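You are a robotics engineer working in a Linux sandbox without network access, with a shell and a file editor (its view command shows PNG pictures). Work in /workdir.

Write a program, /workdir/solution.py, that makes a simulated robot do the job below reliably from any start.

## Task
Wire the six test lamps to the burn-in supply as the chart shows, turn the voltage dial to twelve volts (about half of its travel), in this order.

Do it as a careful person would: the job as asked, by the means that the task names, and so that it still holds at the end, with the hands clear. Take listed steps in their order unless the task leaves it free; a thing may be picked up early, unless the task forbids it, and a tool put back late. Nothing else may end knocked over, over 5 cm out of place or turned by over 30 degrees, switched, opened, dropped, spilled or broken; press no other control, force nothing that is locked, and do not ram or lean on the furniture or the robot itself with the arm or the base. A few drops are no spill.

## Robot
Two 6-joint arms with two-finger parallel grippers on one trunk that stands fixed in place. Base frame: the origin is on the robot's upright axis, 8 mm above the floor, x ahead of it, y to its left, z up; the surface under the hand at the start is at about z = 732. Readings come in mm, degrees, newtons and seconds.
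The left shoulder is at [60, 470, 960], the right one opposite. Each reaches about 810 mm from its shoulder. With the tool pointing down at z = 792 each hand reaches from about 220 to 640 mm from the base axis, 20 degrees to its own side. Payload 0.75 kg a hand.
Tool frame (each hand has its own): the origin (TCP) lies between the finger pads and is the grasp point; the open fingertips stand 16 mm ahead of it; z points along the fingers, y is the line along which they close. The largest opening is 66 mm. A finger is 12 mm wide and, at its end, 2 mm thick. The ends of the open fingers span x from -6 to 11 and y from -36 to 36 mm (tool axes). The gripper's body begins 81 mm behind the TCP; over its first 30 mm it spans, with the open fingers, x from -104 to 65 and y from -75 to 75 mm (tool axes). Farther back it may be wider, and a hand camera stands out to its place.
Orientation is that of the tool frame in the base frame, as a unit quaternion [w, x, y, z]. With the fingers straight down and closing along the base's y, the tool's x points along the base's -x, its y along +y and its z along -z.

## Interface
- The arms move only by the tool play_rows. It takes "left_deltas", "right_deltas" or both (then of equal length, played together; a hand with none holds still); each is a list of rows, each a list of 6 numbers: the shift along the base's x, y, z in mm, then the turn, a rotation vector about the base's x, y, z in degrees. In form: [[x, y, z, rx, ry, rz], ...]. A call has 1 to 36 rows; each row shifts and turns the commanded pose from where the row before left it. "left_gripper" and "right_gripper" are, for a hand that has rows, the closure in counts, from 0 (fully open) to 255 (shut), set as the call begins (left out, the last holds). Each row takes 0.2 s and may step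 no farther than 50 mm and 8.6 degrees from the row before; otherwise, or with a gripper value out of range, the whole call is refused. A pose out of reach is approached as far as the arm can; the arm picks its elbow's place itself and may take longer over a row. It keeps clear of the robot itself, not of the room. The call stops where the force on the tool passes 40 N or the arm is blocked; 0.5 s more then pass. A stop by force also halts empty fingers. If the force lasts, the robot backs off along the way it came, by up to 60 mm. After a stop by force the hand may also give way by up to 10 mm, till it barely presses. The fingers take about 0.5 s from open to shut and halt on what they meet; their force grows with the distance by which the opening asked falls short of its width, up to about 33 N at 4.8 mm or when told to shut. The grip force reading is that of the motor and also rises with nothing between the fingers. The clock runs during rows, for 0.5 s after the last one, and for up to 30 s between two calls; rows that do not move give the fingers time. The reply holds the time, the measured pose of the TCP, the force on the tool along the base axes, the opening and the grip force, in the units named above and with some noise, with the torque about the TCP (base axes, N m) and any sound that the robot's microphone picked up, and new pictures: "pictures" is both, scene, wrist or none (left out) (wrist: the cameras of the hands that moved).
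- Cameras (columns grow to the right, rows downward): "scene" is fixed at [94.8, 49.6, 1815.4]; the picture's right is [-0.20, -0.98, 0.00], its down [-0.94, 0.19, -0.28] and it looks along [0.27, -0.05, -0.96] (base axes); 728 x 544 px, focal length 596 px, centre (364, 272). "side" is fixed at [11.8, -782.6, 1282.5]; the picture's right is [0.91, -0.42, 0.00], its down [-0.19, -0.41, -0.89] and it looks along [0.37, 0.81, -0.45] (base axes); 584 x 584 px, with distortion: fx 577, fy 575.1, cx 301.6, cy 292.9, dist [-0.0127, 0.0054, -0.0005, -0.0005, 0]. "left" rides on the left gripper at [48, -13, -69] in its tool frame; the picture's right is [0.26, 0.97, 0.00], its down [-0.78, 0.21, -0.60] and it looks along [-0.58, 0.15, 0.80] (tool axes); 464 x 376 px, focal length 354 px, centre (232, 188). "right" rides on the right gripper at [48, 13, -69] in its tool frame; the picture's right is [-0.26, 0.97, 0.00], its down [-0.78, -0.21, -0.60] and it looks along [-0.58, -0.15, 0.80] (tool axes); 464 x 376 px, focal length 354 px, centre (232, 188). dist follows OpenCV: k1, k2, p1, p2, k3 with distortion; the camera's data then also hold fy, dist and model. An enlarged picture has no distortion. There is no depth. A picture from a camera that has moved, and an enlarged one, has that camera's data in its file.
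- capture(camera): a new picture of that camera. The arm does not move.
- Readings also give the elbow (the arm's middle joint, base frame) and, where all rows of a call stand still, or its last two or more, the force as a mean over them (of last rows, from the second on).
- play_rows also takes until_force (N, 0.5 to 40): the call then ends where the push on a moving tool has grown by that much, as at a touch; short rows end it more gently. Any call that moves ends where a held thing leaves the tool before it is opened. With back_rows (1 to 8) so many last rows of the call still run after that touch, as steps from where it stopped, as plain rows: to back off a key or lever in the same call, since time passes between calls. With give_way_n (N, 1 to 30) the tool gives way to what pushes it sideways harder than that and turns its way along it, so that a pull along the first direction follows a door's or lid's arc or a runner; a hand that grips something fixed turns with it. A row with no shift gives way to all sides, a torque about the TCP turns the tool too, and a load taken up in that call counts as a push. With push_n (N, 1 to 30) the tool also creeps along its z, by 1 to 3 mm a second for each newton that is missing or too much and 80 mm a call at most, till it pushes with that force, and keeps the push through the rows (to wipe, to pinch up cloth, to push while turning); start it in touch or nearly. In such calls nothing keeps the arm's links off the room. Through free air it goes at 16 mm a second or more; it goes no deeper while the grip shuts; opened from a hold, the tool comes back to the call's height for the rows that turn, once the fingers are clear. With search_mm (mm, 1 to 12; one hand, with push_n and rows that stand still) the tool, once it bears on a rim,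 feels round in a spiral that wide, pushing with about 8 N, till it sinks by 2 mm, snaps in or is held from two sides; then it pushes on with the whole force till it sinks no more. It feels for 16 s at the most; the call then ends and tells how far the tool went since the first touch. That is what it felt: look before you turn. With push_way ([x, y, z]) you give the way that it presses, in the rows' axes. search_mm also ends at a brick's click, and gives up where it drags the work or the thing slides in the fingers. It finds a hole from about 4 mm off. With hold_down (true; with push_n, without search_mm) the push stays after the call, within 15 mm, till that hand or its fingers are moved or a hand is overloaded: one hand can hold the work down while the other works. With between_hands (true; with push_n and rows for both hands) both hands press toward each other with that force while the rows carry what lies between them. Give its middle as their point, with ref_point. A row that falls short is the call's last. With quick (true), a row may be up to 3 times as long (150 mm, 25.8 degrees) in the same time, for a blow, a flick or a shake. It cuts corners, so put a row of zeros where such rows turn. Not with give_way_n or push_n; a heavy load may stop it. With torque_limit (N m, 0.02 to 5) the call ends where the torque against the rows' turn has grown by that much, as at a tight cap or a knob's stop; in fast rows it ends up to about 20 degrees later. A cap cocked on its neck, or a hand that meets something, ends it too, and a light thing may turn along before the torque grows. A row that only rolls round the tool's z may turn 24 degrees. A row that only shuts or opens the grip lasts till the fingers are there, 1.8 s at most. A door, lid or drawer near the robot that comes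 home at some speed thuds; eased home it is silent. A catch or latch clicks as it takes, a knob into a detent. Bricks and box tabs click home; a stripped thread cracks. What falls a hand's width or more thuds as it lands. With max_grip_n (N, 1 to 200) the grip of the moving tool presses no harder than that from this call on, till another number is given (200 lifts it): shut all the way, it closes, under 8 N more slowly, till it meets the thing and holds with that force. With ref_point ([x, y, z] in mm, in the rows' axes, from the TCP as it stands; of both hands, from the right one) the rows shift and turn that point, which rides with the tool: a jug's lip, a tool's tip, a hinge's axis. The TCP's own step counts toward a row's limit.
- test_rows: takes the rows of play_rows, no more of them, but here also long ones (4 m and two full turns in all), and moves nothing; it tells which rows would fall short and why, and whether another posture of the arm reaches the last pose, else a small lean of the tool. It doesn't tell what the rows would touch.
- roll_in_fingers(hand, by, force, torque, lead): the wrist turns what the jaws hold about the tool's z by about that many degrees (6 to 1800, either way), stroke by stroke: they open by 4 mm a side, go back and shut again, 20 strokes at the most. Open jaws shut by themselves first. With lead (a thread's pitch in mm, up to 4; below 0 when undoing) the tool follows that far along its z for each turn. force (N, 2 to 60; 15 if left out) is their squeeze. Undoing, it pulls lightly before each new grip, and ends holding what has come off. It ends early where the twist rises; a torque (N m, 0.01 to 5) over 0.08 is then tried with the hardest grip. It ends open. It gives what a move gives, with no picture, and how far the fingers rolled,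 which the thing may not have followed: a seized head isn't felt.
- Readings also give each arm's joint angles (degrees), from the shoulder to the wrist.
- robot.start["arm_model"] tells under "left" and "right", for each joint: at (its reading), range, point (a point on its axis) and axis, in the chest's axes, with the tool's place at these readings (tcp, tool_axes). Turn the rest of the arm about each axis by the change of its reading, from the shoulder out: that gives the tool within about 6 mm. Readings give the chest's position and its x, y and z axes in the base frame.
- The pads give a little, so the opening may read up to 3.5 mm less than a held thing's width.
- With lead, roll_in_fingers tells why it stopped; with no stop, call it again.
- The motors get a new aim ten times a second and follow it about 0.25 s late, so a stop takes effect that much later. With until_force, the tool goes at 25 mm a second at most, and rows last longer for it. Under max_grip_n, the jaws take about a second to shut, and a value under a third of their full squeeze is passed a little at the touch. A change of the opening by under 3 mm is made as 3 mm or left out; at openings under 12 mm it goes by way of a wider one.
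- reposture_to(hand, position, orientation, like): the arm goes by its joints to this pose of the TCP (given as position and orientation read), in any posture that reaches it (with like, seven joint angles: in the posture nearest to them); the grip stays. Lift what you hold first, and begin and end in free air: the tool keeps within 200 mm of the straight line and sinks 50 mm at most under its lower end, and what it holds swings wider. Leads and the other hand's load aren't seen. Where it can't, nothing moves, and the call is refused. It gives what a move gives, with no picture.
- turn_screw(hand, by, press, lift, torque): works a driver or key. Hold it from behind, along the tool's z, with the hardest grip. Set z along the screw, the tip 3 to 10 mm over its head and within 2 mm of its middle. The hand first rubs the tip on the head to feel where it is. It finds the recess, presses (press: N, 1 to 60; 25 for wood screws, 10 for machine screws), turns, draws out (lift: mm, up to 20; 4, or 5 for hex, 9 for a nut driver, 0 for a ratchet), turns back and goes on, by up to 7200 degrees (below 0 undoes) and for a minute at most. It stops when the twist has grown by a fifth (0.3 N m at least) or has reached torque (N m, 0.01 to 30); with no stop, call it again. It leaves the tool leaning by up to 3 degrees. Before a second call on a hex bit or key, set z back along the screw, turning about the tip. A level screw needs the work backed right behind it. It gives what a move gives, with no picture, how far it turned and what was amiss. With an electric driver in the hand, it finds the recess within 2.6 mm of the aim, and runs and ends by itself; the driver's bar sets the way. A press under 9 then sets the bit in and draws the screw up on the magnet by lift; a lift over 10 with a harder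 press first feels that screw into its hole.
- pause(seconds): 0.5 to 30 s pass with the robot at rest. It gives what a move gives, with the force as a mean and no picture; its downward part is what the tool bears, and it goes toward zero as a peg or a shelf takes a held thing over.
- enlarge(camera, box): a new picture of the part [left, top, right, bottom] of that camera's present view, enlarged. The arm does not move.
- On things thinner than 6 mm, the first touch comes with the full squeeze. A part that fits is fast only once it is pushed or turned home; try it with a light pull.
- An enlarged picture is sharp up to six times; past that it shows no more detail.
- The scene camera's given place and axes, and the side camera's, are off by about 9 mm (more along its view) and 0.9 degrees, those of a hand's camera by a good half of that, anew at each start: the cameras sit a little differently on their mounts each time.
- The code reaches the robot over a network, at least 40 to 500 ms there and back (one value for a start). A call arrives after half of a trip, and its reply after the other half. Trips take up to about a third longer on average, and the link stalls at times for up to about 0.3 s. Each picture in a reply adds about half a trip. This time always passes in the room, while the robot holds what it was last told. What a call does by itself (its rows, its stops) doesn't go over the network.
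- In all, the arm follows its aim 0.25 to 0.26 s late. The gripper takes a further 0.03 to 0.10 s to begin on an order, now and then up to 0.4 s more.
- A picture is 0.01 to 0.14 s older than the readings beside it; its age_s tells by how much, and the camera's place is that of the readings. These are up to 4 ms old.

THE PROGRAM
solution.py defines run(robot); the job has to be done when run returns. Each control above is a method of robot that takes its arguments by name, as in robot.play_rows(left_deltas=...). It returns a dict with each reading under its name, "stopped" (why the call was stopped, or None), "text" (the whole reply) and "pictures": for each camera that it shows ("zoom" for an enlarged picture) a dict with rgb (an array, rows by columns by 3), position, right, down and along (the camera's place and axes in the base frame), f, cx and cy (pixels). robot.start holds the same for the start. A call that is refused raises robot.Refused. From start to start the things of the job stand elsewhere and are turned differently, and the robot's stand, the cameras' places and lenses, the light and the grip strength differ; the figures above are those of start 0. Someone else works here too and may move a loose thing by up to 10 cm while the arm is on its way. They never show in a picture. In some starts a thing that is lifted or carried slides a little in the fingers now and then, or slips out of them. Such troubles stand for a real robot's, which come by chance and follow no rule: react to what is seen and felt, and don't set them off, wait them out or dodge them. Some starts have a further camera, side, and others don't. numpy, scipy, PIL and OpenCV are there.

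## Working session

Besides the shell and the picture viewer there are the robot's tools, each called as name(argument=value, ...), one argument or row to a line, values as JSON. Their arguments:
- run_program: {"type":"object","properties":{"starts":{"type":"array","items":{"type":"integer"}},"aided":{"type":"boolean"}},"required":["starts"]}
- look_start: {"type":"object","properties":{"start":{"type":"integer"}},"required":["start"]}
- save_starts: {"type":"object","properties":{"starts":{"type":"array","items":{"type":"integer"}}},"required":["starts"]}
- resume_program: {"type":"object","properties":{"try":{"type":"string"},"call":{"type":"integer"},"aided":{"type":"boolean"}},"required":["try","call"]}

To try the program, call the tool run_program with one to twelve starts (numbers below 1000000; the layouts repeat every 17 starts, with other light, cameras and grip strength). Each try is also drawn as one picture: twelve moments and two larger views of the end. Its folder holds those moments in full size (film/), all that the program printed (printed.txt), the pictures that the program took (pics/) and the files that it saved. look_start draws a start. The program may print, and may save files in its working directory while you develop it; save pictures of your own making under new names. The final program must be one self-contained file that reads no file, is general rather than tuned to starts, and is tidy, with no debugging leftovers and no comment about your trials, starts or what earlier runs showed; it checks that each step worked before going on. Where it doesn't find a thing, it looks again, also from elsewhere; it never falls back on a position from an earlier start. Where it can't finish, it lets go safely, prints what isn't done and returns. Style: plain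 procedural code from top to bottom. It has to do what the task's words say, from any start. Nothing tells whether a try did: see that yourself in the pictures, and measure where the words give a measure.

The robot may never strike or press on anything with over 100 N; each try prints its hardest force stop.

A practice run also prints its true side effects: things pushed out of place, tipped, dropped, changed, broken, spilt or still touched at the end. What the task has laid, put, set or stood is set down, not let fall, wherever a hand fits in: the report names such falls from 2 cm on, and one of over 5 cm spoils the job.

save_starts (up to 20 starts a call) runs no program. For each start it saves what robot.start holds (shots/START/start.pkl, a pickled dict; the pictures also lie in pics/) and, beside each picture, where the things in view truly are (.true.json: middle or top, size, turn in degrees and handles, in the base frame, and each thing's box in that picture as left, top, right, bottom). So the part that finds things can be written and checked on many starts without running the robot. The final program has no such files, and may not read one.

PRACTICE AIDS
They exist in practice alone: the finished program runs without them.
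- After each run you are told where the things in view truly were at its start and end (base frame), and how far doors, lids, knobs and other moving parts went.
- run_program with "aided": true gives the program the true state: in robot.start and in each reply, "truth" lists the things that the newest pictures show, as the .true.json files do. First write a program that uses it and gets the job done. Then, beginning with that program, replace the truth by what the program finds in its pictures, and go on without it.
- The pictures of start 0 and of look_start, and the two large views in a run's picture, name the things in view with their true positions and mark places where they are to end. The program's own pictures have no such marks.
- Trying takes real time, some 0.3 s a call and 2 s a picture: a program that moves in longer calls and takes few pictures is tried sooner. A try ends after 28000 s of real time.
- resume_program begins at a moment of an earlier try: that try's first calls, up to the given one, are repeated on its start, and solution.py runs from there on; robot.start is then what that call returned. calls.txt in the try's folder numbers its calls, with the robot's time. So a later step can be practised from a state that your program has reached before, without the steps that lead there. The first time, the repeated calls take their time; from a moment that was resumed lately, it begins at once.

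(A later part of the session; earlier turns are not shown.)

View /workdir/v/m0.png

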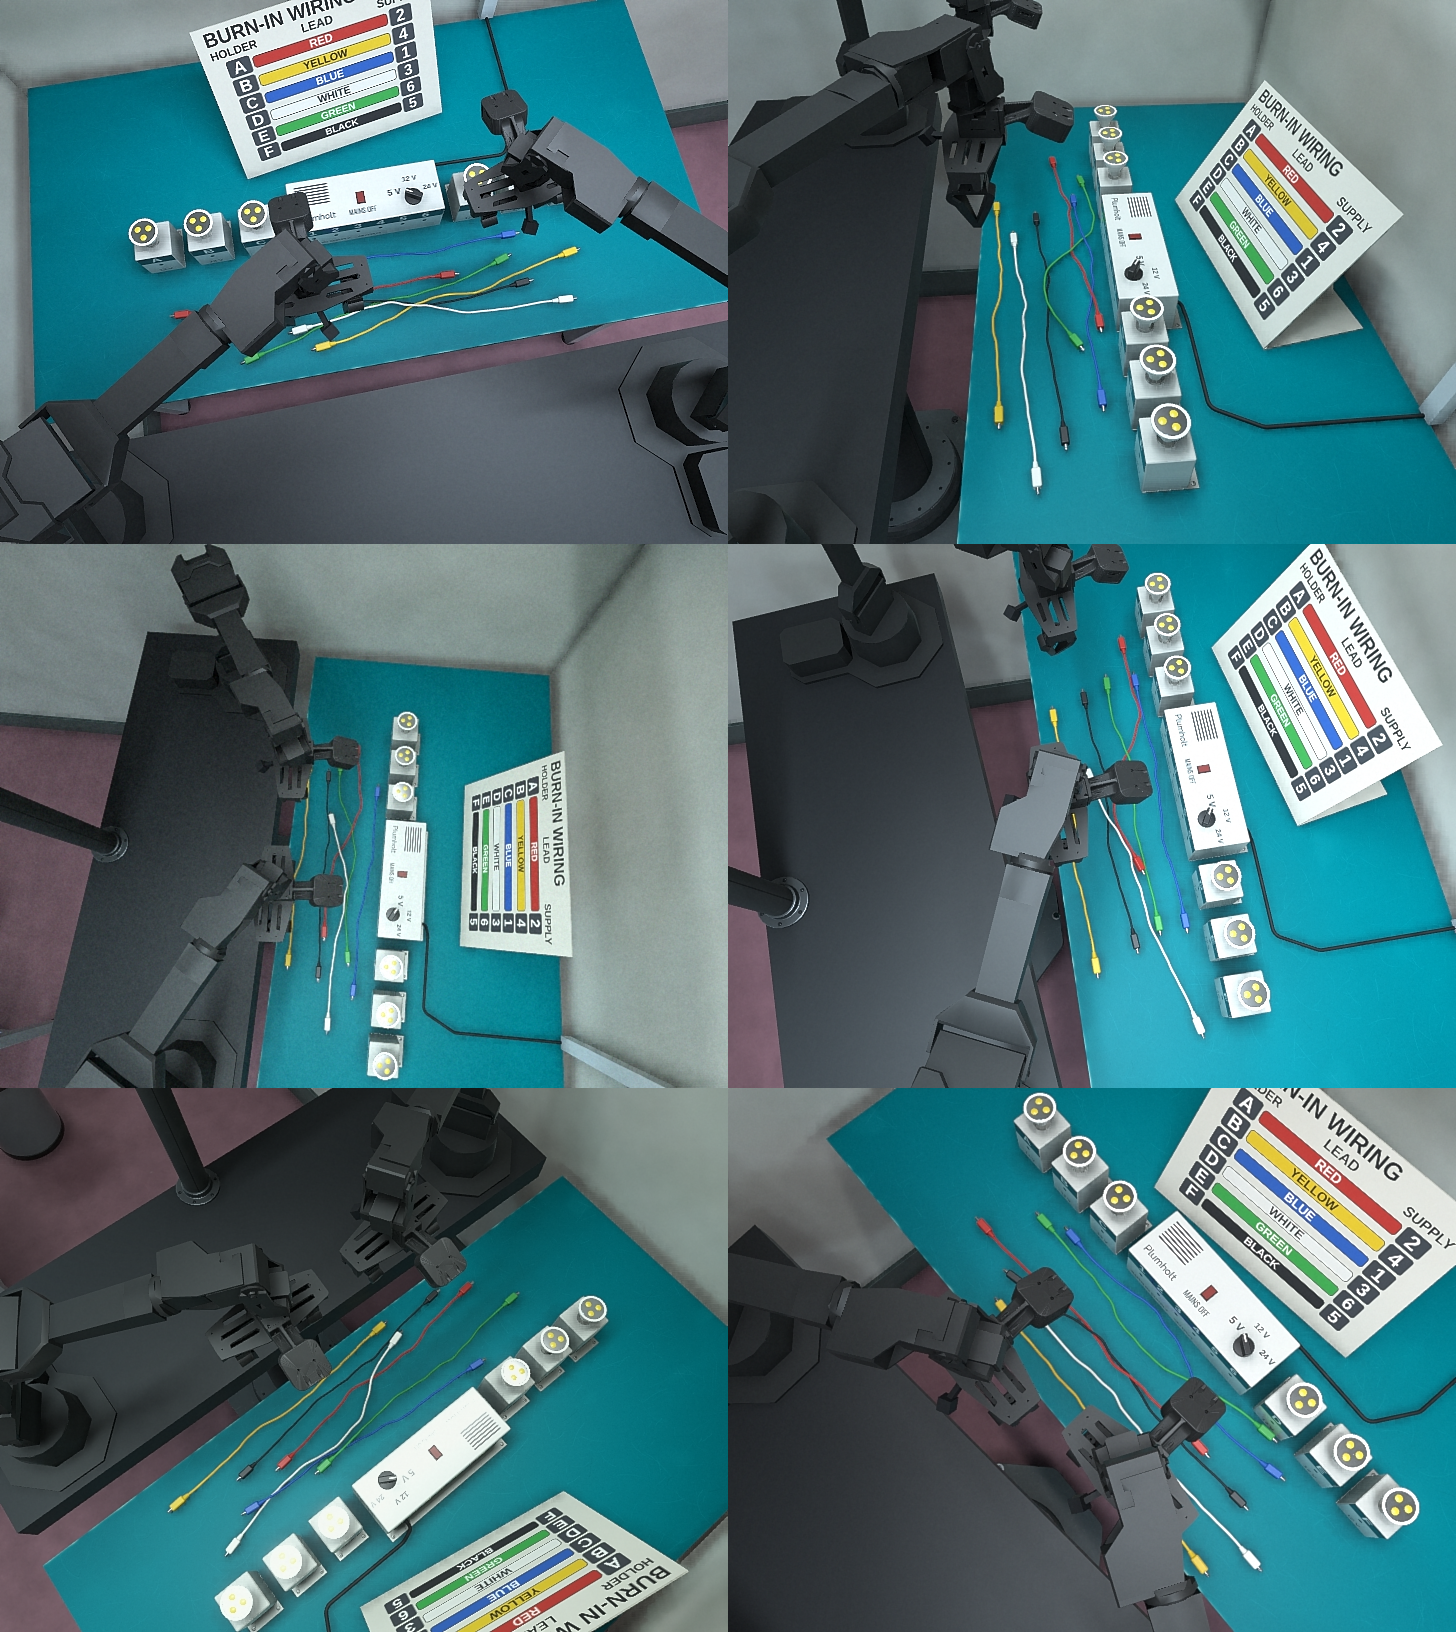

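View /workdir/v/m1.png

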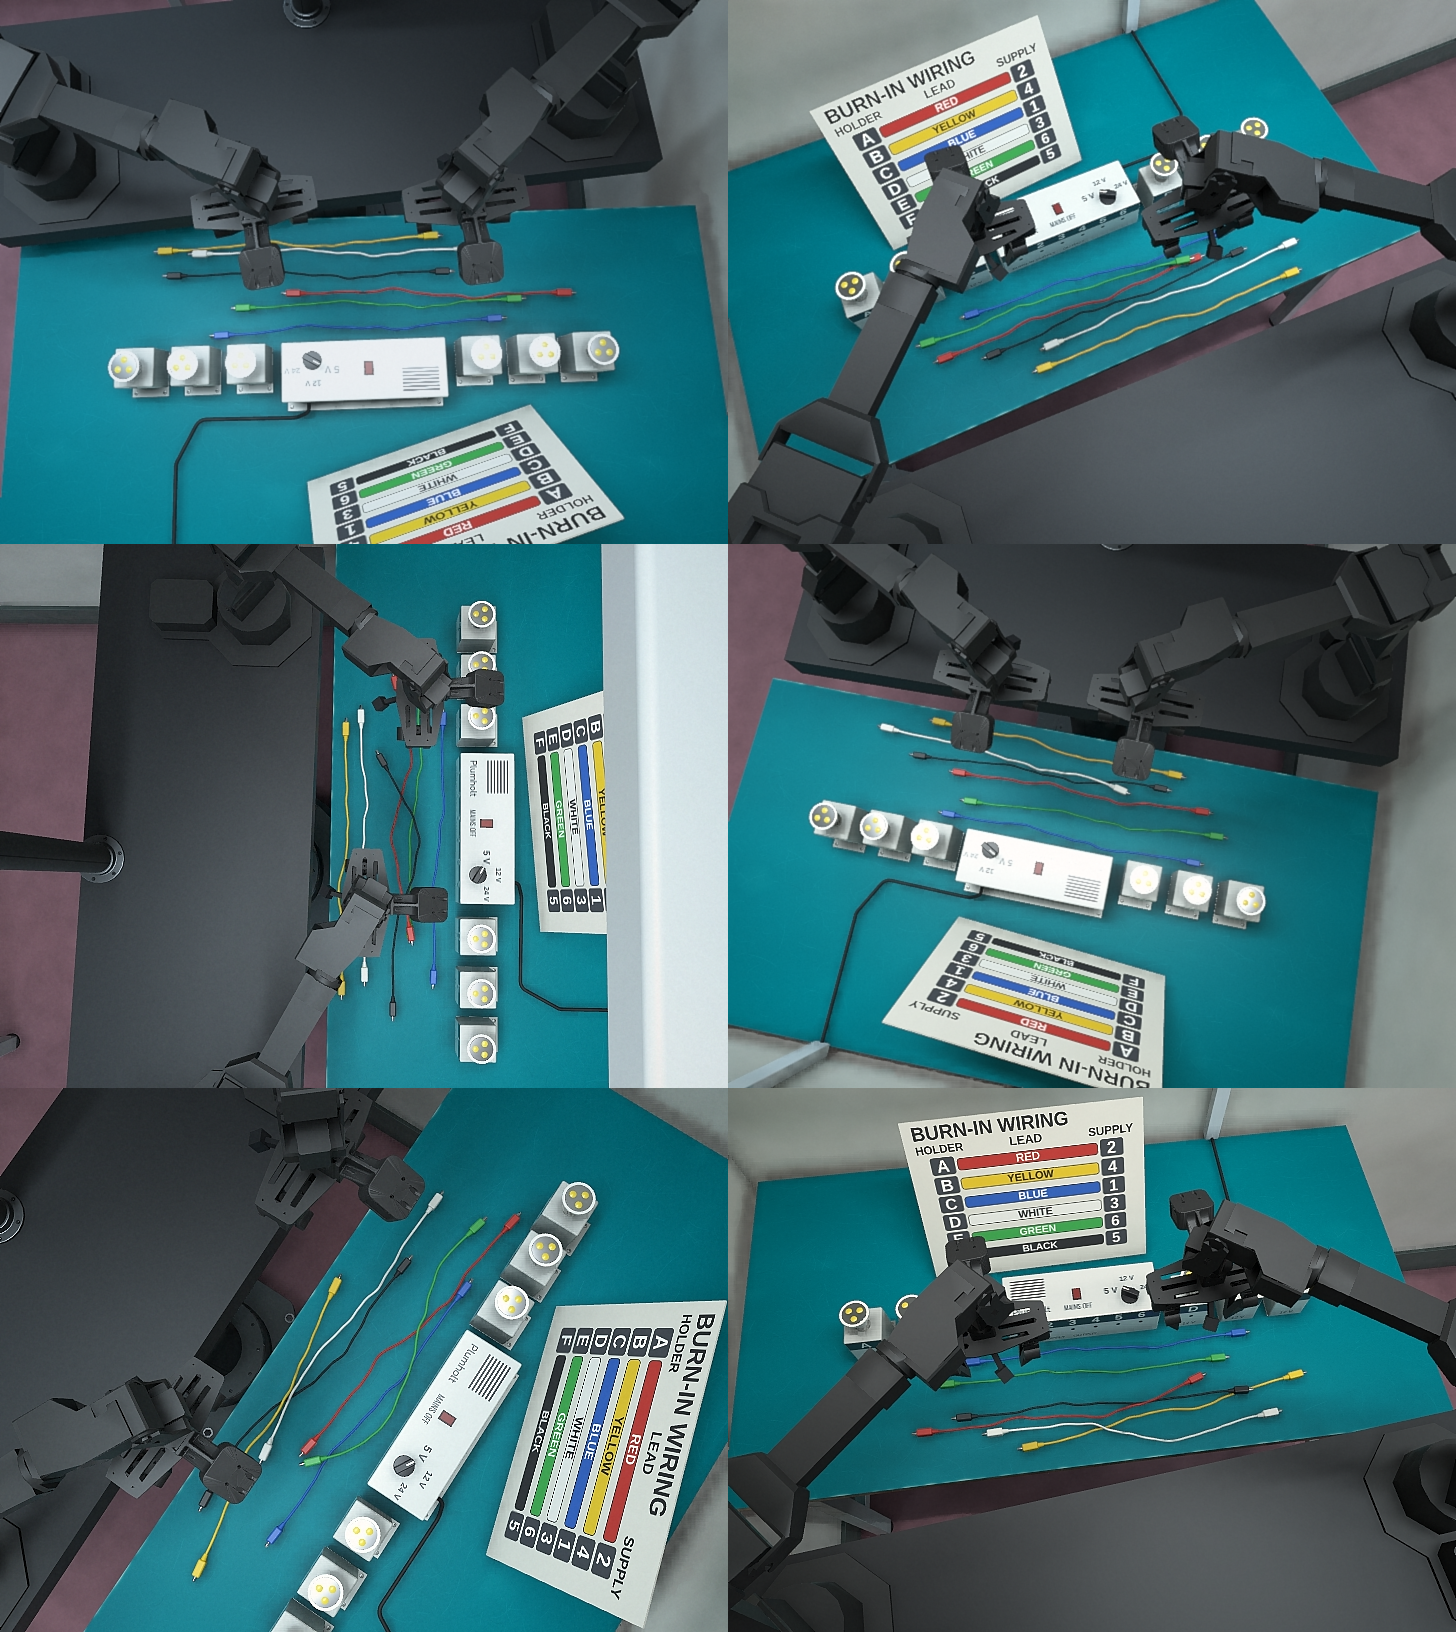

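View /workdir/v/m2.png

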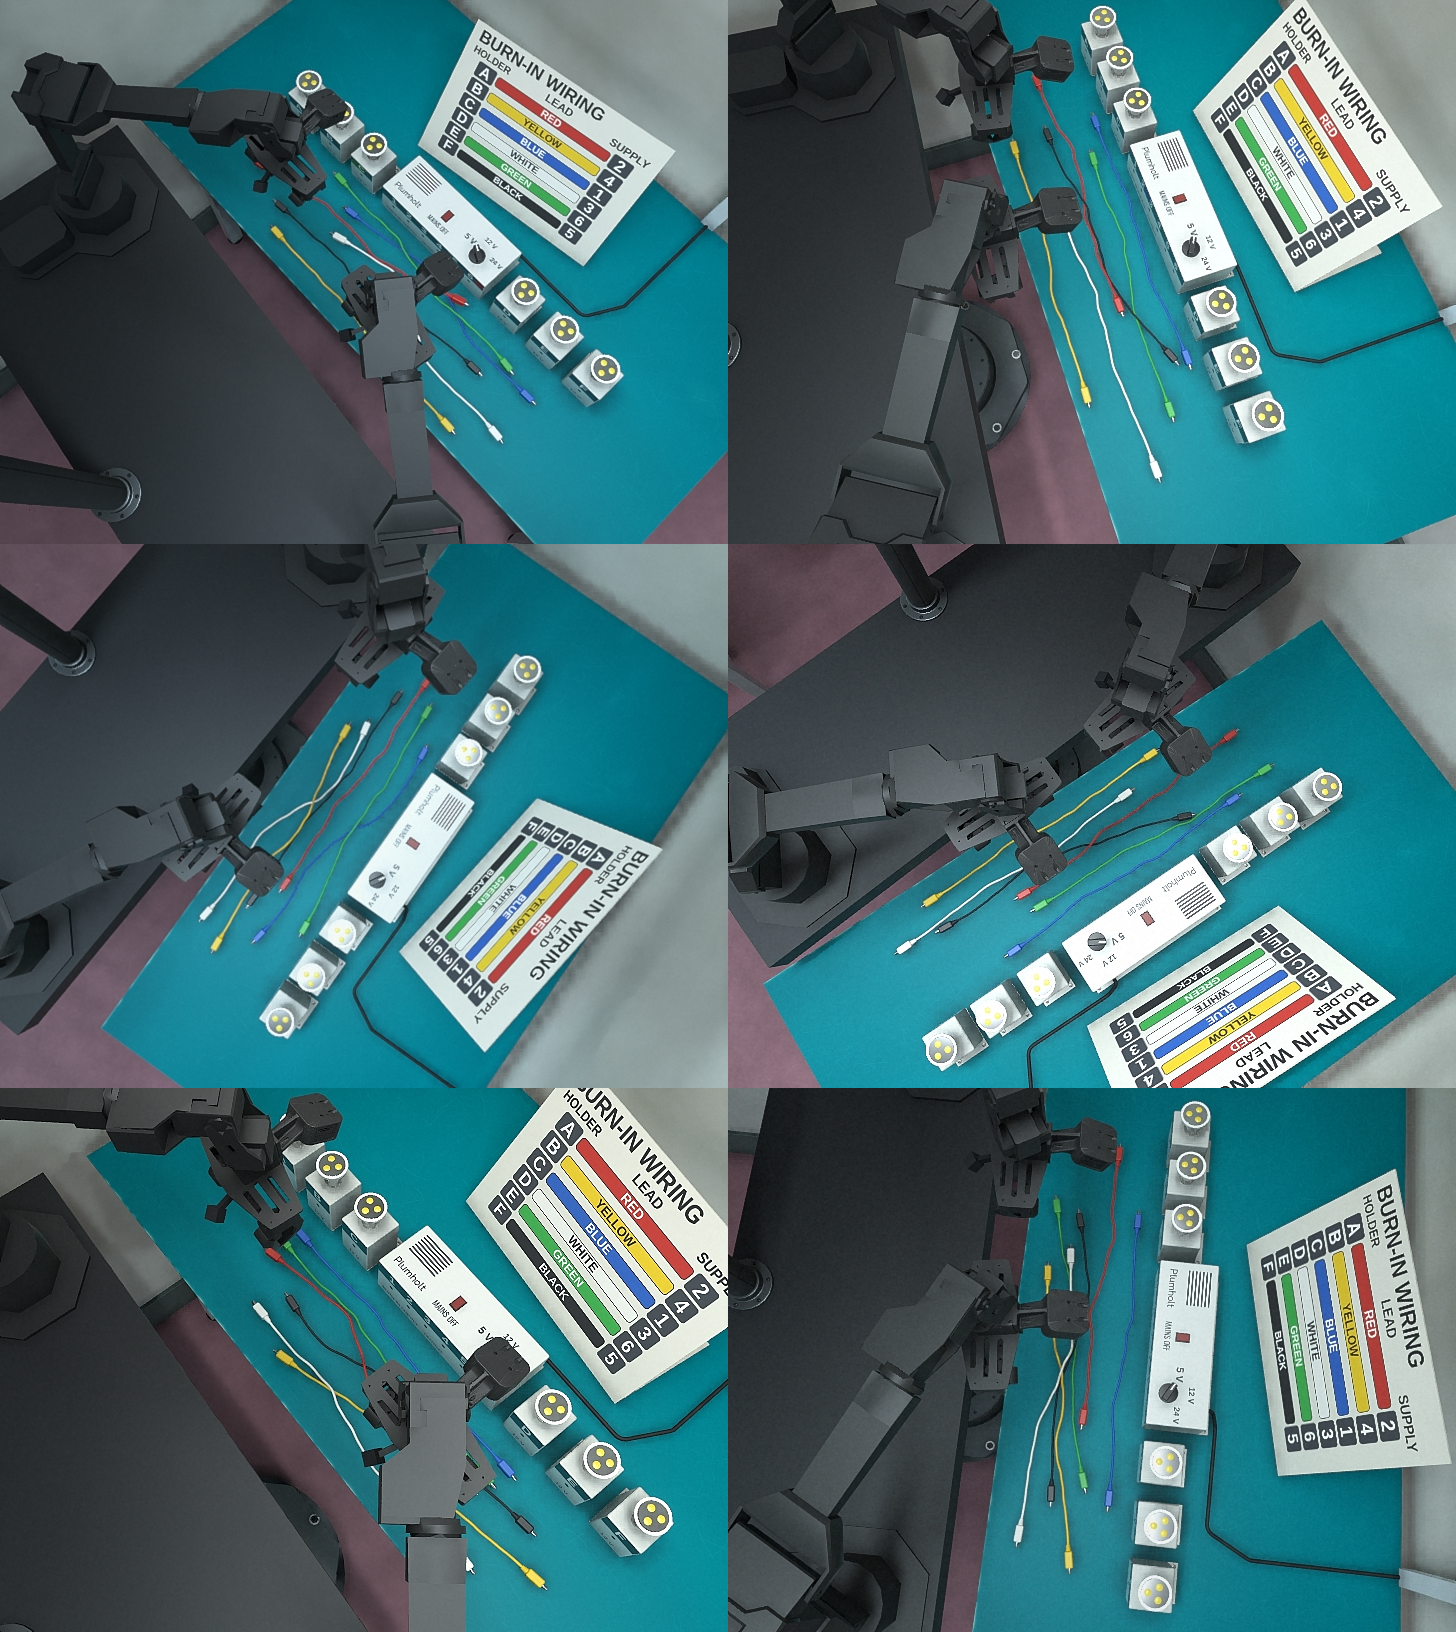

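```bash
cd /workdir; python3 -c "
import json,glob,pickle
names=set()
for s in range(20):
    T={}
    for f in glob.glob(f'shots/{s}/pics/*.true.json'):
        for t in json.load(open(f))['things']:
            names.add(t['name'])
            if 'plug' in t['name']: T[(t['name'],tuple(t['centre']))]=t
    d=pickle.load(open(f'shots/{s}/start.pkl','rb'))
    print(s,list(d['pictures']),d['pictures']['scene']['position'],d['pictures']['scene']['f'],d['pictures']['left']['f'],d['pictures']['right']['f'],d['pictures']['left']['rgb'].shape,d['left_position'],d['right_position'],d['chest position'])
    print('   ',' '.join(f'{k[0][:3]}{[int(x) for x in k[1]]}' for k in sorted(T)))
print(names)
"; pip list 2>/dev/null; python3 -c "import cv2,scipy,numpy;print(cv2.__version__,scipy.__version__,numpy.__version__)"
```

```text
0 ['scene', 'right', 'left', 'side'] [  94.8   49.6 1815.4] 595.5 354.4 354.4 (376, 464, 3) [278.6, 81.7, 1057.4] [362.5, -208.4, 1058.3] [-0.1, 0.1, 960.0]
    blu[426, -292, 739] blu[436, 212, 739] gre[284, 228, 739] gre[380, -266, 739] red[370, -158, 739] red[390, 344, 739] whi[281, -363, 739] whi[319, 133, 739] yel[281, 96, 739] yel[369, -397, 739]
1 ['scene', 'right', 'left', 'side'] [ 379.7 -704.8 1485.3] 558.1 354.4 354.4 (376, 464, 3) [311.4, 169.8, 1058.3] [326.1, -138.7, 1058.8] [-0.0, 0.1, 959.9]
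    blu[468, -230, 738] blu[473, 270, 738] gre[440, -115, 738] gre[497, 340, 738] red[439, 423, 738] red[485, -77, 739] whi[342, 157, 738] whi[361, -347, 738] yel[308, 261, 738] yel[310, -242, 738]
2 ['scene', 'right', 'left', 'side'] [ 408.7 -166.5 1842.9] 425.8 354.4 354.4 (376, 464, 3) [267.3, 114.3, 1067.5] [264.3, -120.0, 1067.8] [0.0, 0.1, 960.1]
    blu[397, -297, 748] blu[426, 206, 748] gre[321, 271, 748] gre[378, -223, 748] red[316, -167, 748] red[365, 324, 748] whi[310, 122, 748] whi[343, -374, 748] yel[235, -239, 748] yel[237, 265, 748]
3 ['scene', 'right', 'left', 'side'] [ 271.9 -306.8 1842.9] 587.1 354.4 354.4 (376, 464, 3) [348.9, 231.6, 1073.2] [283.4, -62.8, 1072.2] [-0.1, -0.0, 960.0]
    blu[464, -212, 753] blu[521, 289, 753] gre[415, -203, 753] gre[462, 297, 753] red[414, -87, 755] red[520, 381, 753] whi[372, 110, 753] whi[429, -390, 753] yel[285, -244, 753] yel[336, 257, 753]
4 ['scene', 'right', 'left', 'side'] [ 571.3 -170.9 1839.5] 589.3 354.4 354.4 (376, 464, 3) [269.3, 108.5, 1102.1] [274.4, -94.1, 1107.0] [-0.2, -0.0, 960.0]
    blu[368, -280, 750] blu[412, 222, 750] gre[350, 370, 750] gre[387, -132, 750] red[275, 313, 750] red[336, -185, 750] whi[273, 131, 750] whi[401, -344, 750] yel[234, 119, 750] yel[278, -383, 750]
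5 ['scene', 'right', 'left', 'side'] [ 244.1  -65.4 1838.3] 708.8 354.4 354.4 (376, 464, 3) [264.4, 120.5, 1068.6] [280.6, -73.7, 1067.6] [0.2, -0.1, 960.2]
    blu[466, -230, 749] blu[525, 260, 749] gre[503, -183, 749] gre[511, 313, 749] red[414, -123, 749] red[435, 379, 749] whi[343, -293, 749] whi[389, 208, 749] yel[284, -241, 749] yel[358, 256, 749]
6 ['scene', 'right', 'left', 'side'] [ 520.9   23.9 1851.5] 603.6 354.4 354.4 (376, 464, 3) [307.7, 176.2, 1066.3] [277.6, -84.7, 1065.2] [0.0, 0.1, 960.2]
    blu[384, -228, 746] blu[415, 275, 746] gre[338, -185, 746] gre[383, 317, 746] red[322, -89, 746] red[383, 411, 746] whi[225, -257, 746] whi[277, 244, 746] yel[212, -322, 746] yel[244, 181, 746]
7 ['scene', 'right', 'left', 'side'] [  17.4  181.6 1799.2] 593.8 354.4 354.4 (376, 464, 3) [361.2, 211.7, 1059.1] [282.5, -67.2, 1083.7] [0.1, 0.1, 959.9]
    blu[403, -234, 739] blu[424, 269, 739] gre[373, -140, 750] gre[401, 361, 739] red[362, 339, 739] red[371, -165, 739] whi[313, 151, 739] whi[331, -352, 739] yel[275, -325, 739] yel[278, 178, 739]
8 ['scene', 'right', 'left', 'side'] [ 296.9  -27.6 2202.5] 747.3 354.4 354.4 (376, 464, 3) [344.7, 237.4, 1094.5] [284.8, -54.2, 1056.9] [0.1, -0.2, 959.9]
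    blu[415, -202, 738] blu[420, 302, 738] gre[367, -117, 738] gre[372, 387, 738] red[324, 371, 738] red[368, -120, 751] whi[258, 301, 738] whi[283, -202, 738] yel[229, 275, 738] yel[240, -229, 738]
9 ['scene', 'right', 'left', 'side'] [ 544.3   88.1 1835.3] 539.2 354.4 354.4 (376, 464, 3) [270.4, 106.1, 1066.7] [272.0, -101.5, 1067.3] [-0.1, -0.0, 959.9]
    blu[414, -242, 747] blu[428, 262, 747] gre[368, 301, 747] gre[381, -203, 747] red[323, 265, 747] red[326, -238, 747] whi[257, -406, 747] whi[306, 95, 747] yel[226, -302, 747] yel[256, 200, 747]
10 ['scene', 'right', 'left', 'side'] [ 483.1   18.9 1879.2] 688.7 354.4 354.4 (376, 464, 3) [278.9, 219.7, 1145.5] [277.6, -84.7, 1071.3] [-0.2, 0.0, 959.9]
    blu[423, -190, 753] blu[472, 311, 753] gre[411, -60, 753] gre[434, 414, 753] red[393, -43, 753] red[480, 451, 753] whi[339, -88, 753] whi[352, 414, 753] yel[288, 202, 753] yel[350, -296, 753]
11 ['scene', 'right', 'left', 'side'] [ -15.5   91.5 1790.7] 612.7 354.4 354.4 (376, 464, 3) [320.4, 152.8, 1057.1] [328.7, -130.9, 1055.8] [0.1, -0.1, 960.1]
    blu[427, -290, 737] blu[474, 211, 737] gre[385, -237, 737] gre[440, 264, 737] red[354, -185, 737] red[357, 314, 737] whi[261, -297, 737] whi[330, 192, 737] yel[292, 136, 737] yel[322, -367, 737]
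12 ['scene', 'right', 'left', 'side'] [ 100.2 -309.7 2127.3] 747.3 354.4 354.4 (376, 464, 3) [313.2, 166.2, 1110.9] [267.2, -114.0, 1121.2] [0.1, 0.2, 959.9]
    blu[446, 188, 752] blu[472, -308, 752] gre[475, 261, 752] gre[481, -240, 752] red[364, 395, 752] red[494, -87, 754] whi[380, -323, 752] whi[393, 160, 752] yel[301, 247, 752] yel[321, -256, 752]
13 ['scene', 'right', 'left', 'side'] [ 327.7 -308.5 1813. ] 600.2 354.4 354.4 (376, 464, 3) [317.5, 157.2, 1059.6] [284.6, -55.5, 1058.7] [-0.1, -0.2, 960.0]
    blu[518, 300, 740] blu[552, -202, 740] gre[492, 221, 740] gre[496, -282, 740] red[426, 422, 740] red[460, -78, 740] whi[403, 131, 740] whi[443, -371, 740] yel[347, 283, 740] yel[360, -220, 740]
14 ['scene', 'right', 'left', 'side'] [ 428.    53.2 1867.8] 549.2 354.4 354.4 (376, 464, 3) [313.0, 278.5, 1145.5] [286.9, -44.1, 1065.1] [-0.0, 0.0, 960.2]
    blu[402, -206, 747] blu[428, 288, 747] gre[380, 359, 747] gre[462, -137, 747] red[341, 409, 747] red[377, -93, 747] whi[291, -239, 747] whi[304, 253, 747] yel[275, 223, 747] yel[346, -272, 747]
15 ['scene', 'right', 'left', 'side'] [ 442.7  -98.7 1870.9] 584.7 354.4 354.4 (376, 464, 3) [273.4, 97.8, 1061.9] [267.1, -113.5, 1063.3] [-0.1, 0.3, 960.2]
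    blu[410, -269, 743] blu[444, 233, 743] gre[375, -180, 743] gre[437, 320, 743] red[338, -191, 743] red[343, 312, 743] whi[279, -426, 743] whi[308, 76, 743] yel[240, -337, 743] yel[276, 165, 743]
16 ['scene', 'right', 'left', 'side'] [ 196.9 -205.7 1801.6] 713.0 354.4 354.4 (376, 464, 3) [362.0, 211.1, 1057.8] [331.5, -125.2, 1056.9] [-0.1, 0.1, 959.9]
    blu[464, 311, 738] blu[482, -193, 738] gre[432, 320, 738] gre[449, -183, 738] red[405, 313, 738] red[419, -174, 738] whi[330, 242, 738] whi[346, -259, 738] yel[315, 152, 738] yel[411, -338, 738]
17 ['scene', 'right', 'left', 'side'] [ 389.1 -267.1 1835.2] 621.7 354.4 354.4 (376, 464, 3) [272.6, 100.2, 1065.2] [265.6, -116.2, 1065.6] [0.1, 0.1, 960.0]
    blu[426, -292, 746] blu[436, 212, 746] gre[284, 228, 746] gre[380, -266, 746] red[370, -158, 746] red[390, 344, 746] whi[281, -363, 746] whi[319, 133, 746] yel[281, 96, 746] yel[369, -397, 746]
18 ['scene', 'right', 'left', 'side'] [ 221.5   60.6 1882.4] 563.3 354.4 354.4 (376, 464, 3) [314.8, 163.8, 1075.8] [281.5, -69.2, 1075.3] [0.1, 0.0, 959.9]
    blu[418, -229, 756] blu[423, 272, 756] gre[390, -113, 756] gre[447, 342, 756] red[389, 425, 756] red[435, -76, 756] whi[292, 158, 756] whi[311, -345, 756] yel[258, 263, 756] yel[260, -241, 756]
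19 ['scene', 'right', 'left', 'side'] [ 195.8 -202.6 1830.8] 581.1 354.4 354.4 (376, 464, 3) [314.7, 163.4, 1098.4] [266.8, -114.2, 1066.8] [-0.1, -0.1, 959.9]
    blu[397, -297, 747] blu[426, 206, 747] gre[321, 271, 747] gre[378, -223, 747] red[316, -167, 747] red[365, 324, 747] whi[310, 122, 747] whi[343, -374, 747] yel[235, -239, 747] yel[237, 265, 747]
{'red plug', 'white lead', 'green lead', 'white plug', 'green plug', 'blue plug', 'yellow plug', 'black lead', 'red lead', 'yellow lead', 'blue lead'}
4.12.0 1.16.1 2.3.5
```

look_start(
  start=1,
)

```text
time_s: 0.0
left_position: [311.4, 169.8, 1058.3]
left_orientation: [-0.003, 0.0, 1.0, 0.005]
left_wrist_force: [-0.1, 1.0, -0.5]
left_wrist_torque: [-0.04, 0.0, -0.02]
left_width: 65.9
left_finger_force: 0.0
left_joint angles: [50.1, 6.7, 0.0, 82.0, 0.0, 92.0, 50.0]
left_elbow: [120.1, 397.8, 1251.0]
right_position: [326.1, -138.7, 1058.8]
right_orientation: [-0.003, -0.001, 1.0, -0.003]
right_wrist_force: [-0.3, -0.5, 0.3]
right_wrist_torque: [0.01, 0.02, -0.02]
right_width: 65.9
right_finger_force: 0.0
right_joint angles: [51.2, 13.5, 0.0, 72.6, 0.1, 94.5, 51.0]
right_elbow: [139.9, -370.1, 1238.0]
chest position: [-0.0, 0.1, 959.9]
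chest axes: [[1.0, 0.0, 0.0], [0.0, 1.0, 0.0], [0.0, 0.0, 1.0]]
pictures: runs/002_start1/pics/000_scene.png, runs/002_start1/pics/000_right.png, runs/002_start1/pics/000_left.png, runs/002_start1/pics/000_side.png
```

```bash
cd /workdir; python3 -c "
from PIL import Image
M=Image.new('RGB',(728+584,544+376+40))
M.paste(Image.open('runs/002_start1/pics/000_scene.png'),(0,0))
M.paste(Image.open('runs/002_start1/pics/000_side.png'),(728,0))
M.paste(Image.open('runs/002_start1/pics/000_left.png'),(0,584))
M.paste(Image.open('runs/002_start1/pics/000_right.png'),(464,584))
M.save('v/a.png')
"; python3 -c "
import json,glob,pickle
for s in range(20):
    d=pickle.load(open(f'/workdir/shots/{s}/start.pkl','rb'))
    p=d['pictures']['side']; print(s,p['position'],p['along'],p['f'],p['rgb'].shape, d['pictures']['scene']['rgb'].shape, 'dist' in d['pictures']['scene'], 'dist' in d['pictures']['left'], d['arm_model']['left']['point'][1])
"
```

```text
0 [  11.8 -782.6 1282.5] [ 0.3734  0.8087 -0.4545] 577.0 (584, 584, 3) (544, 728, 3) False False [60.0, 470.0, 0.0]
1 [  204.7 -1928.9  1826.7] [ 0.1174  0.8884 -0.4439] 788.8 (584, 584, 3) (544, 728, 3) False False [60.0, 470.0, 0.0]
2 [ 204.3 -876.2 1133.2] [ 0.1609  0.9487 -0.2721] 591.9 (584, 584, 3) (544, 728, 3) False False [60.0, 470.0, 0.0]
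3 [ 266.2 -863.4 1241.5] [ 0.1515  0.9034 -0.4011] 576.4 (584, 584, 3) (544, 728, 3) False False [60.0, 470.0, 0.0]
4 [ -59.7  104.6 2170.6] [ 0.2765 -0.0606 -0.9591] 788.8 (584, 584, 3) (544, 728, 3) False False [60.0, 470.0, 0.0]
5 [  321.3 -1156.2  1184.3] [ 0.0885  0.9712 -0.2211] 788.8 (584, 584, 3) (544, 728, 3) False False [60.0, 470.0, 0.0]
6 [  190.2 -1170.3  1238.6] [ 0.1407  0.9508 -0.2759] 788.8 (584, 584, 3) (544, 728, 3) False False [60.0, 470.0, 0.0]
7 [ 275.7 -845.3 1188.8] [ 0.0753  0.9303 -0.3591] 576.0 (584, 584, 3) (544, 728, 3) False False [60.0, 470.0, 0.0]
8 [ 281.5 -781.9 1136.7] [ 0.0597  0.9557 -0.2881] 592.1 (584, 584, 3) (544, 728, 3) False False [60.0, 470.0, 0.0]
9 [ -19.9   63.9 2171.1] [ 0.2387 -0.0537 -0.9696] 788.8 (584, 584, 3) (544, 728, 3) False False [60.0, 470.0, 0.0]
10 [ 314.5 -804.2 1124. ] [ 0.0764  0.9619 -0.2626] 588.3 (584, 584, 3) (544, 728, 3) False False [60.0, 470.0, 0.0]
11 [  -59.6 -1070.8  1459.4] [ 0.3037  0.8296 -0.4685] 788.8 (584, 584, 3) (544, 728, 3) False False [60.0, 470.0, 0.0]
12 [ 320.6 -781.8 1302.1] [ 0.1125  0.8697 -0.4807] 571.1 (584, 584, 3) (544, 728, 3) False False [60.0, 470.0, 0.0]
13 [ 361.2 -873.2 1112.3] [ 0.1149  0.9572 -0.2656] 592.5 (584, 584, 3) (544, 728, 3) False False [60.0, 470.0, 0.0]
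14 [  -6.5 -978.8 1476.9] [ 0.2603  0.8396 -0.4768] 788.8 (584, 584, 3) (544, 728, 3) False False [60.0, 470.0, 0.0]
15 [  -8.2 -855.5 1220.6] [ 0.3444  0.8575 -0.3823] 588.0 (584, 584, 3) (544, 728, 3) False False [60.0, 470.0, 0.0]
16 [-216.7 -524.2 1290.6] [ 0.6241  0.6316 -0.46  ] 616.1 (584, 584, 3) (544, 728, 3) False False [60.0, 470.0, 0.0]
17 [ 328.5 -891.1 1192.3] [ 0.074   0.9319 -0.3551] 573.7 (584, 584, 3) (544, 728, 3) False False [60.0, 470.0, 0.0]
18 [  101.3 -1176.9  1166.8] [ 0.2102  0.9568 -0.2008] 788.8 (584, 584, 3) (544, 728, 3) False False [60.0, 470.0, 0.0]
19 [ 232.3 -847.1 1258. ] [ 0.1284  0.893  -0.4313] 577.0 (584, 584, 3) (544, 728, 3) False False [60.0, 470.0, 0.0]
```

View /workdir/v/a.png

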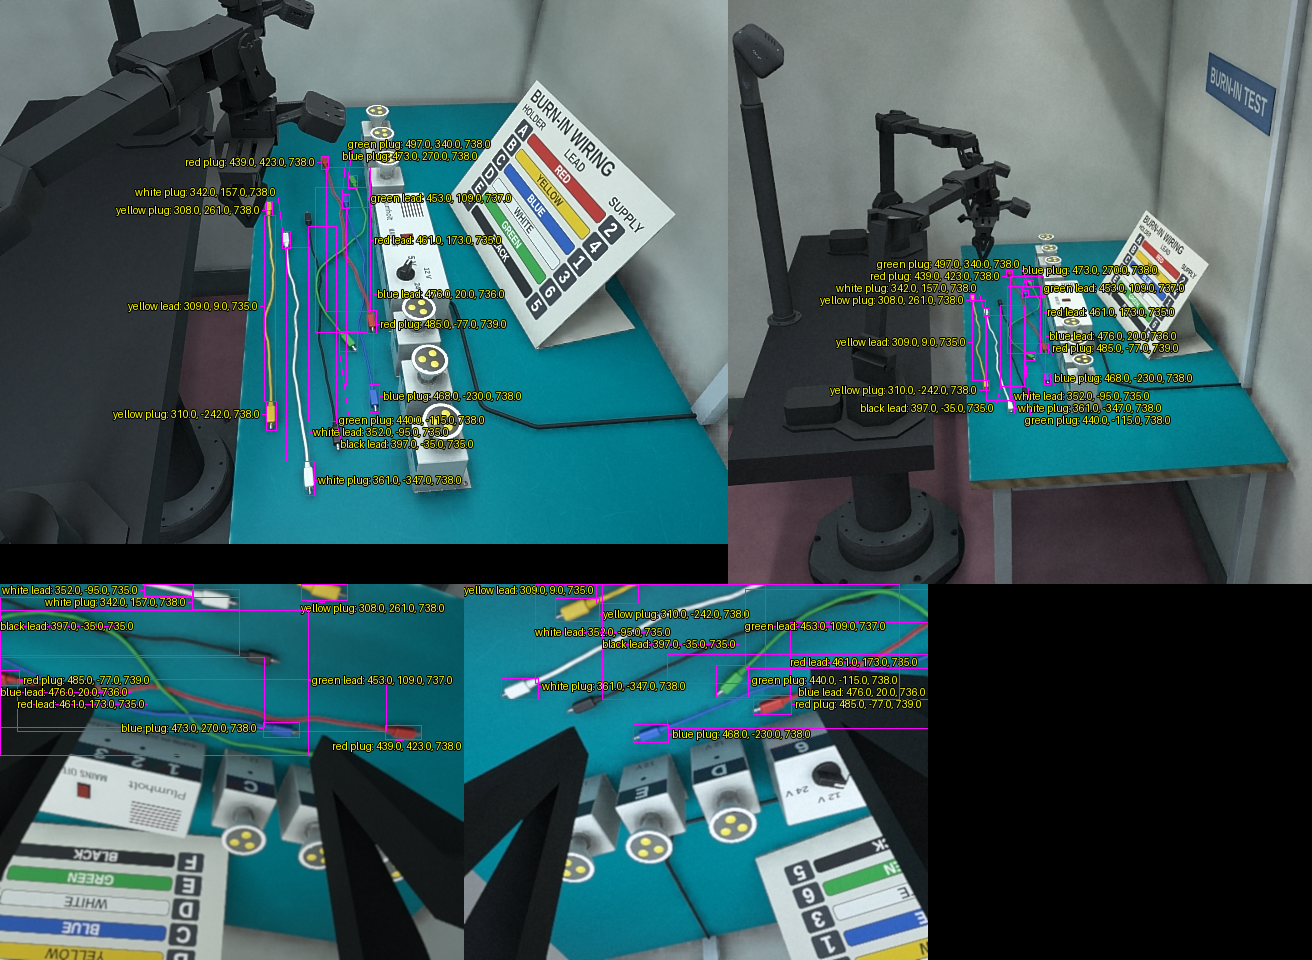

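```bash
cd /workdir; cat > solution.py <<'EOF'
import numpy as np, pickle, os, sys, time
from scipy.spatial.transform import Rotation as Rot
def run(robot):
    print(os.getcwd(), os.listdir('.'), sys.version, os.cpu_count())
    try: print(os.listdir('/workdir'))
    except Exception as e: print(e)
    print([a for a in dir(robot) if not a.startswith('_')])
    s=robot.start
    L=np.array(s['left_position']);R=np.array(s['right_position'])
    dl=(np.array([400,230,830])-L)/10; dr=(np.array([400,-90,830])-R)/10
    t=time.time()
    r=robot.play_rows(left_deltas=[list(dl)+[0,-2,0]]*10+[[0]*6]*3,right_deltas=[list(dr)+[0,-2,0]]*10+[[0]*6]*3,pictures='both')
    print(time.time()-t); print(r['text']); print(r.get('truth'))
    for cam in ('left','right'):
        t=time.time()
        r=robot.enlarge(camera=cam,box=[0,0,464,376]); print(time.time()-t);print(r['text']); print(r.get('truth'))
        print({k:(v if k!='rgb' else v.shape) for k,v in r['pictures']['zoom'].items()})
        r=robot.enlarge(camera=cam,box=[132,50,332,250]); print(r.get('truth'))
        print({k:(v if k!='rgb' else v.shape) for k,v in r['pictures']['zoom'].items()})
    r=robot.enlarge(camera='scene',box=[350,140,470,260]); print(r.get('truth'))
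    print({k:(v if k!='rgb' else v.shape) for k,v in r['pictures']['zoom'].items()})
    r=robot.enlarge(camera='scene',box=[500,220,600,320]); print(r.get('truth'))
    r=robot.enlarge(camera='side',box=[380,380,584,540]); print(r.get('truth'))
    print({k:(v if k!='rgb' else v.shape) for k,v in r['pictures']['zoom'].items()})
    r=robot.play_rows(left_deltas=[[0]*6]*3,right_deltas=[[0]*6]*3,left_gripper=255,right_gripper=200,pictures='wrist')
    print(r['text'])
    r=robot.capture(camera='side')
EOF
```

```text
(no output)
```

run_program(
  starts=[0],
  aided=true,
)

```text
start 0: the program ran to its end; ended at 13 s after 10 calls; force stops 0; side effects: none; picture: runs/003_start0/film.png
truly, at the start (base frame, mm): red lead middle [380.0, 93.0, 735.0]; red plug middle [390.0, 344.0, 739.0], turned -97.0 degrees; red plug middle [370.0, -158.0, 739.0], turned -35.0 degrees; yellow lead middle [326.0, -150.0, 736.0]; yellow plug middle [281.0, 96.0, 739.0], turned -5.0 degrees; yellow plug middle [369.0, -397.0, 739.0], turned -101.0 degrees; blue lead middle [432.0, -40.0, 735.0]; blue plug middle [436.0, 212.0, 739.0], turned -75.0 degrees; blue plug middle [426.0, -292.0, 739.0], turned -77.0 degrees; white lead middle [310.0, -115.0, 738.0]; white plug middle [319.0, 133.0, 739.0], turned -84.0 degrees; white plug middle [281.0, -363.0, 739.0], turned 175.0 degrees; green lead middle [335.0, -19.0, 735.0]; green plug middle [284.0, 228.0, 739.0], turned -10.0 degrees; green plug middle [380.0, -266.0, 739.0], turned -48.0 degrees; black lead middle [337.0, -43.0, 736.0]
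truly, at the end (base frame, mm): red lead middle [380.0, 93.0, 735.0]; red plug middle [390.0, 344.0, 739.0], turned -97.0 degrees; red plug middle [370.0, -158.0, 739.0], turned -35.0 degrees; yellow lead middle [326.0, -150.0, 736.0]; yellow plug middle [281.0, 96.0, 739.0], turned -5.0 degrees; yellow plug middle [369.0, -397.0, 739.0], turned -101.0 degrees; blue lead middle [432.0, -40.0, 735.0]; blue plug middle [436.0, 212.0, 739.0], turned -75.0 degrees; blue plug middle [426.0, -292.0, 739.0], turned -77.0 degrees; white lead middle [310.0, -115.0, 738.0]; white plug middle [319.0, 133.0, 739.0], turned -84.0 degrees; white plug middle [281.0, -363.0, 739.0], turned 175.0 degrees; green lead middle [335.0, -19.0, 735.0]; green plug middle [284.0, 228.0, 739.0], turned -10.0 degrees; green plug middle [380.0, -266.0, 739.0], turned -48.0 degrees; black lead middle [337.0, -43.0, 736.0]
0, 13.0, 48.0], 'yaw': -75.0, 'tilt': 90, 'foot_top_z': [732.0, 745.0]}, {'name': 'blue plug', 'centre': [426.0, -292.0, 739.0], 'size': [13.0, 13.0, 48.0], 'yaw': -77.0, 'tilt': 90, 'foot_top_z': [732.0, 745.0]}, {'name': 'white lead', 'centre': [310.0, -115.0, 738.0], 'corners': [[322.0, 112.0, 739.0], [322.0, 112.0, 739.0], [283.0, -341.0, 739.0], [283.0, -341.0, 739.0]], 'top_z': 742.0}, {'name': 'white plug', 'centre': [319.0, 133.0, 739.0], 'size': [13.0, 13.0, 48.0], 'yaw': -84.0, 'tilt': 89, 'foot_top_z': [732.0, 746.0]}, {'name': 'white plug', 'centre': [281.0, -363.0, 739.0], 'size': [13.0, 13.0, 48.0], 'yaw': 175.0, 'tilt': 90, 'foot_top_z': [732.0, 745.0]}, {'name': 'green lead', 'centre': [335.0, -19.0, 735.0], 'corners': [[374.0, -245.0, 739.0], [289.0, 206.0, 739.0], [289.0, 206.0, 739.0], [374.0, -245.0, 739.0]], 'top_z': 739.0}, {'name': 'green plug', 'centre':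 [284.0, 228.0, 739.0], 'size': [13.0, 13.0, 48.0], 'yaw': -10.0, 'tilt': 90, 'foot_top_z': [732.0, 745.0]}, {'name': 'green plug', 'centre': [380.0, -266.0, 739.0], 'size': [13.0, 13.0, 48.0], 'yaw': -48.0, 'tilt': 90, 'foot_top_z': [732.0, 745.0]}, {'name': 'black lead', 'centre': [337.0, -43.0, 736.0], 'corners': [[335.0, 183.0, 739.0], [335.0, 183.0, 739.0], [327.0, -271.0, 739.0], [327.0, -271.0, 739.0]], 'top_z': 739.0}]
{'position': array([  11.8, -782.6, 1282.5]), 'right': array([ 0.9079, -0.4192,  0.    ]), 'down': array([-0.1905, -0.4127, -0.8907]), 'along': array([ 0.3734,  0.8087, -0.4545]), 'f': 1639.7, 'cx': -223.2, 'cy': -186.7, 'age_s': 0.031, 'rgb': (584, 584, 3)}
time_s: 11.8
left_position: [397.3, 231.0, 836.9]
left_orientation: [0.171, 0.003, 0.985, 0.0]
left_wrist_force: [-4.8, 4.6, 1.2]
left_mean force: [-2.12, 1.48, 2.81]
left_wrist_torque: [-0.28, -0.22, -0.14]
left_width: 0.0
left_finger_force: 24.1
left_joint angles: [41.5, 16.5, 0.0, 116.8, -23.4, 34.0, 59.2]
left_elbow: [165.9, 376.1, 1230.9]
right_position: [397.1, -95.0, 830.7]
right_orientation: [0.169, -0.003, 0.986, -0.004]
right_wrist_force: [-5.1, -7.7, 1.4]
right_mean force: [-5.81, -8.64, 2.39]
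right_wrist_torque: [-0.2, 0.09, -0.05]
right_width: 13.9
right_finger_force: 0.1
right_joint angles: [54.3, 32.5, 0.0, 90.3, -21.7, 48.1, 67.2]
right_elbow: [183.0, -298.0, 1180.9]
left joints allow a turn about the tool's z of: [230.0, -110.0]
right joints allow a turn about the tool's z of: [100.0, -240.0]
chest position: [-0.1, 0.1, 960.0]
chest axes: [[1.0, 0.0, 0.0], [0.0, 1.0, 0.0], [0.0, 0.0, 1.0]]
```

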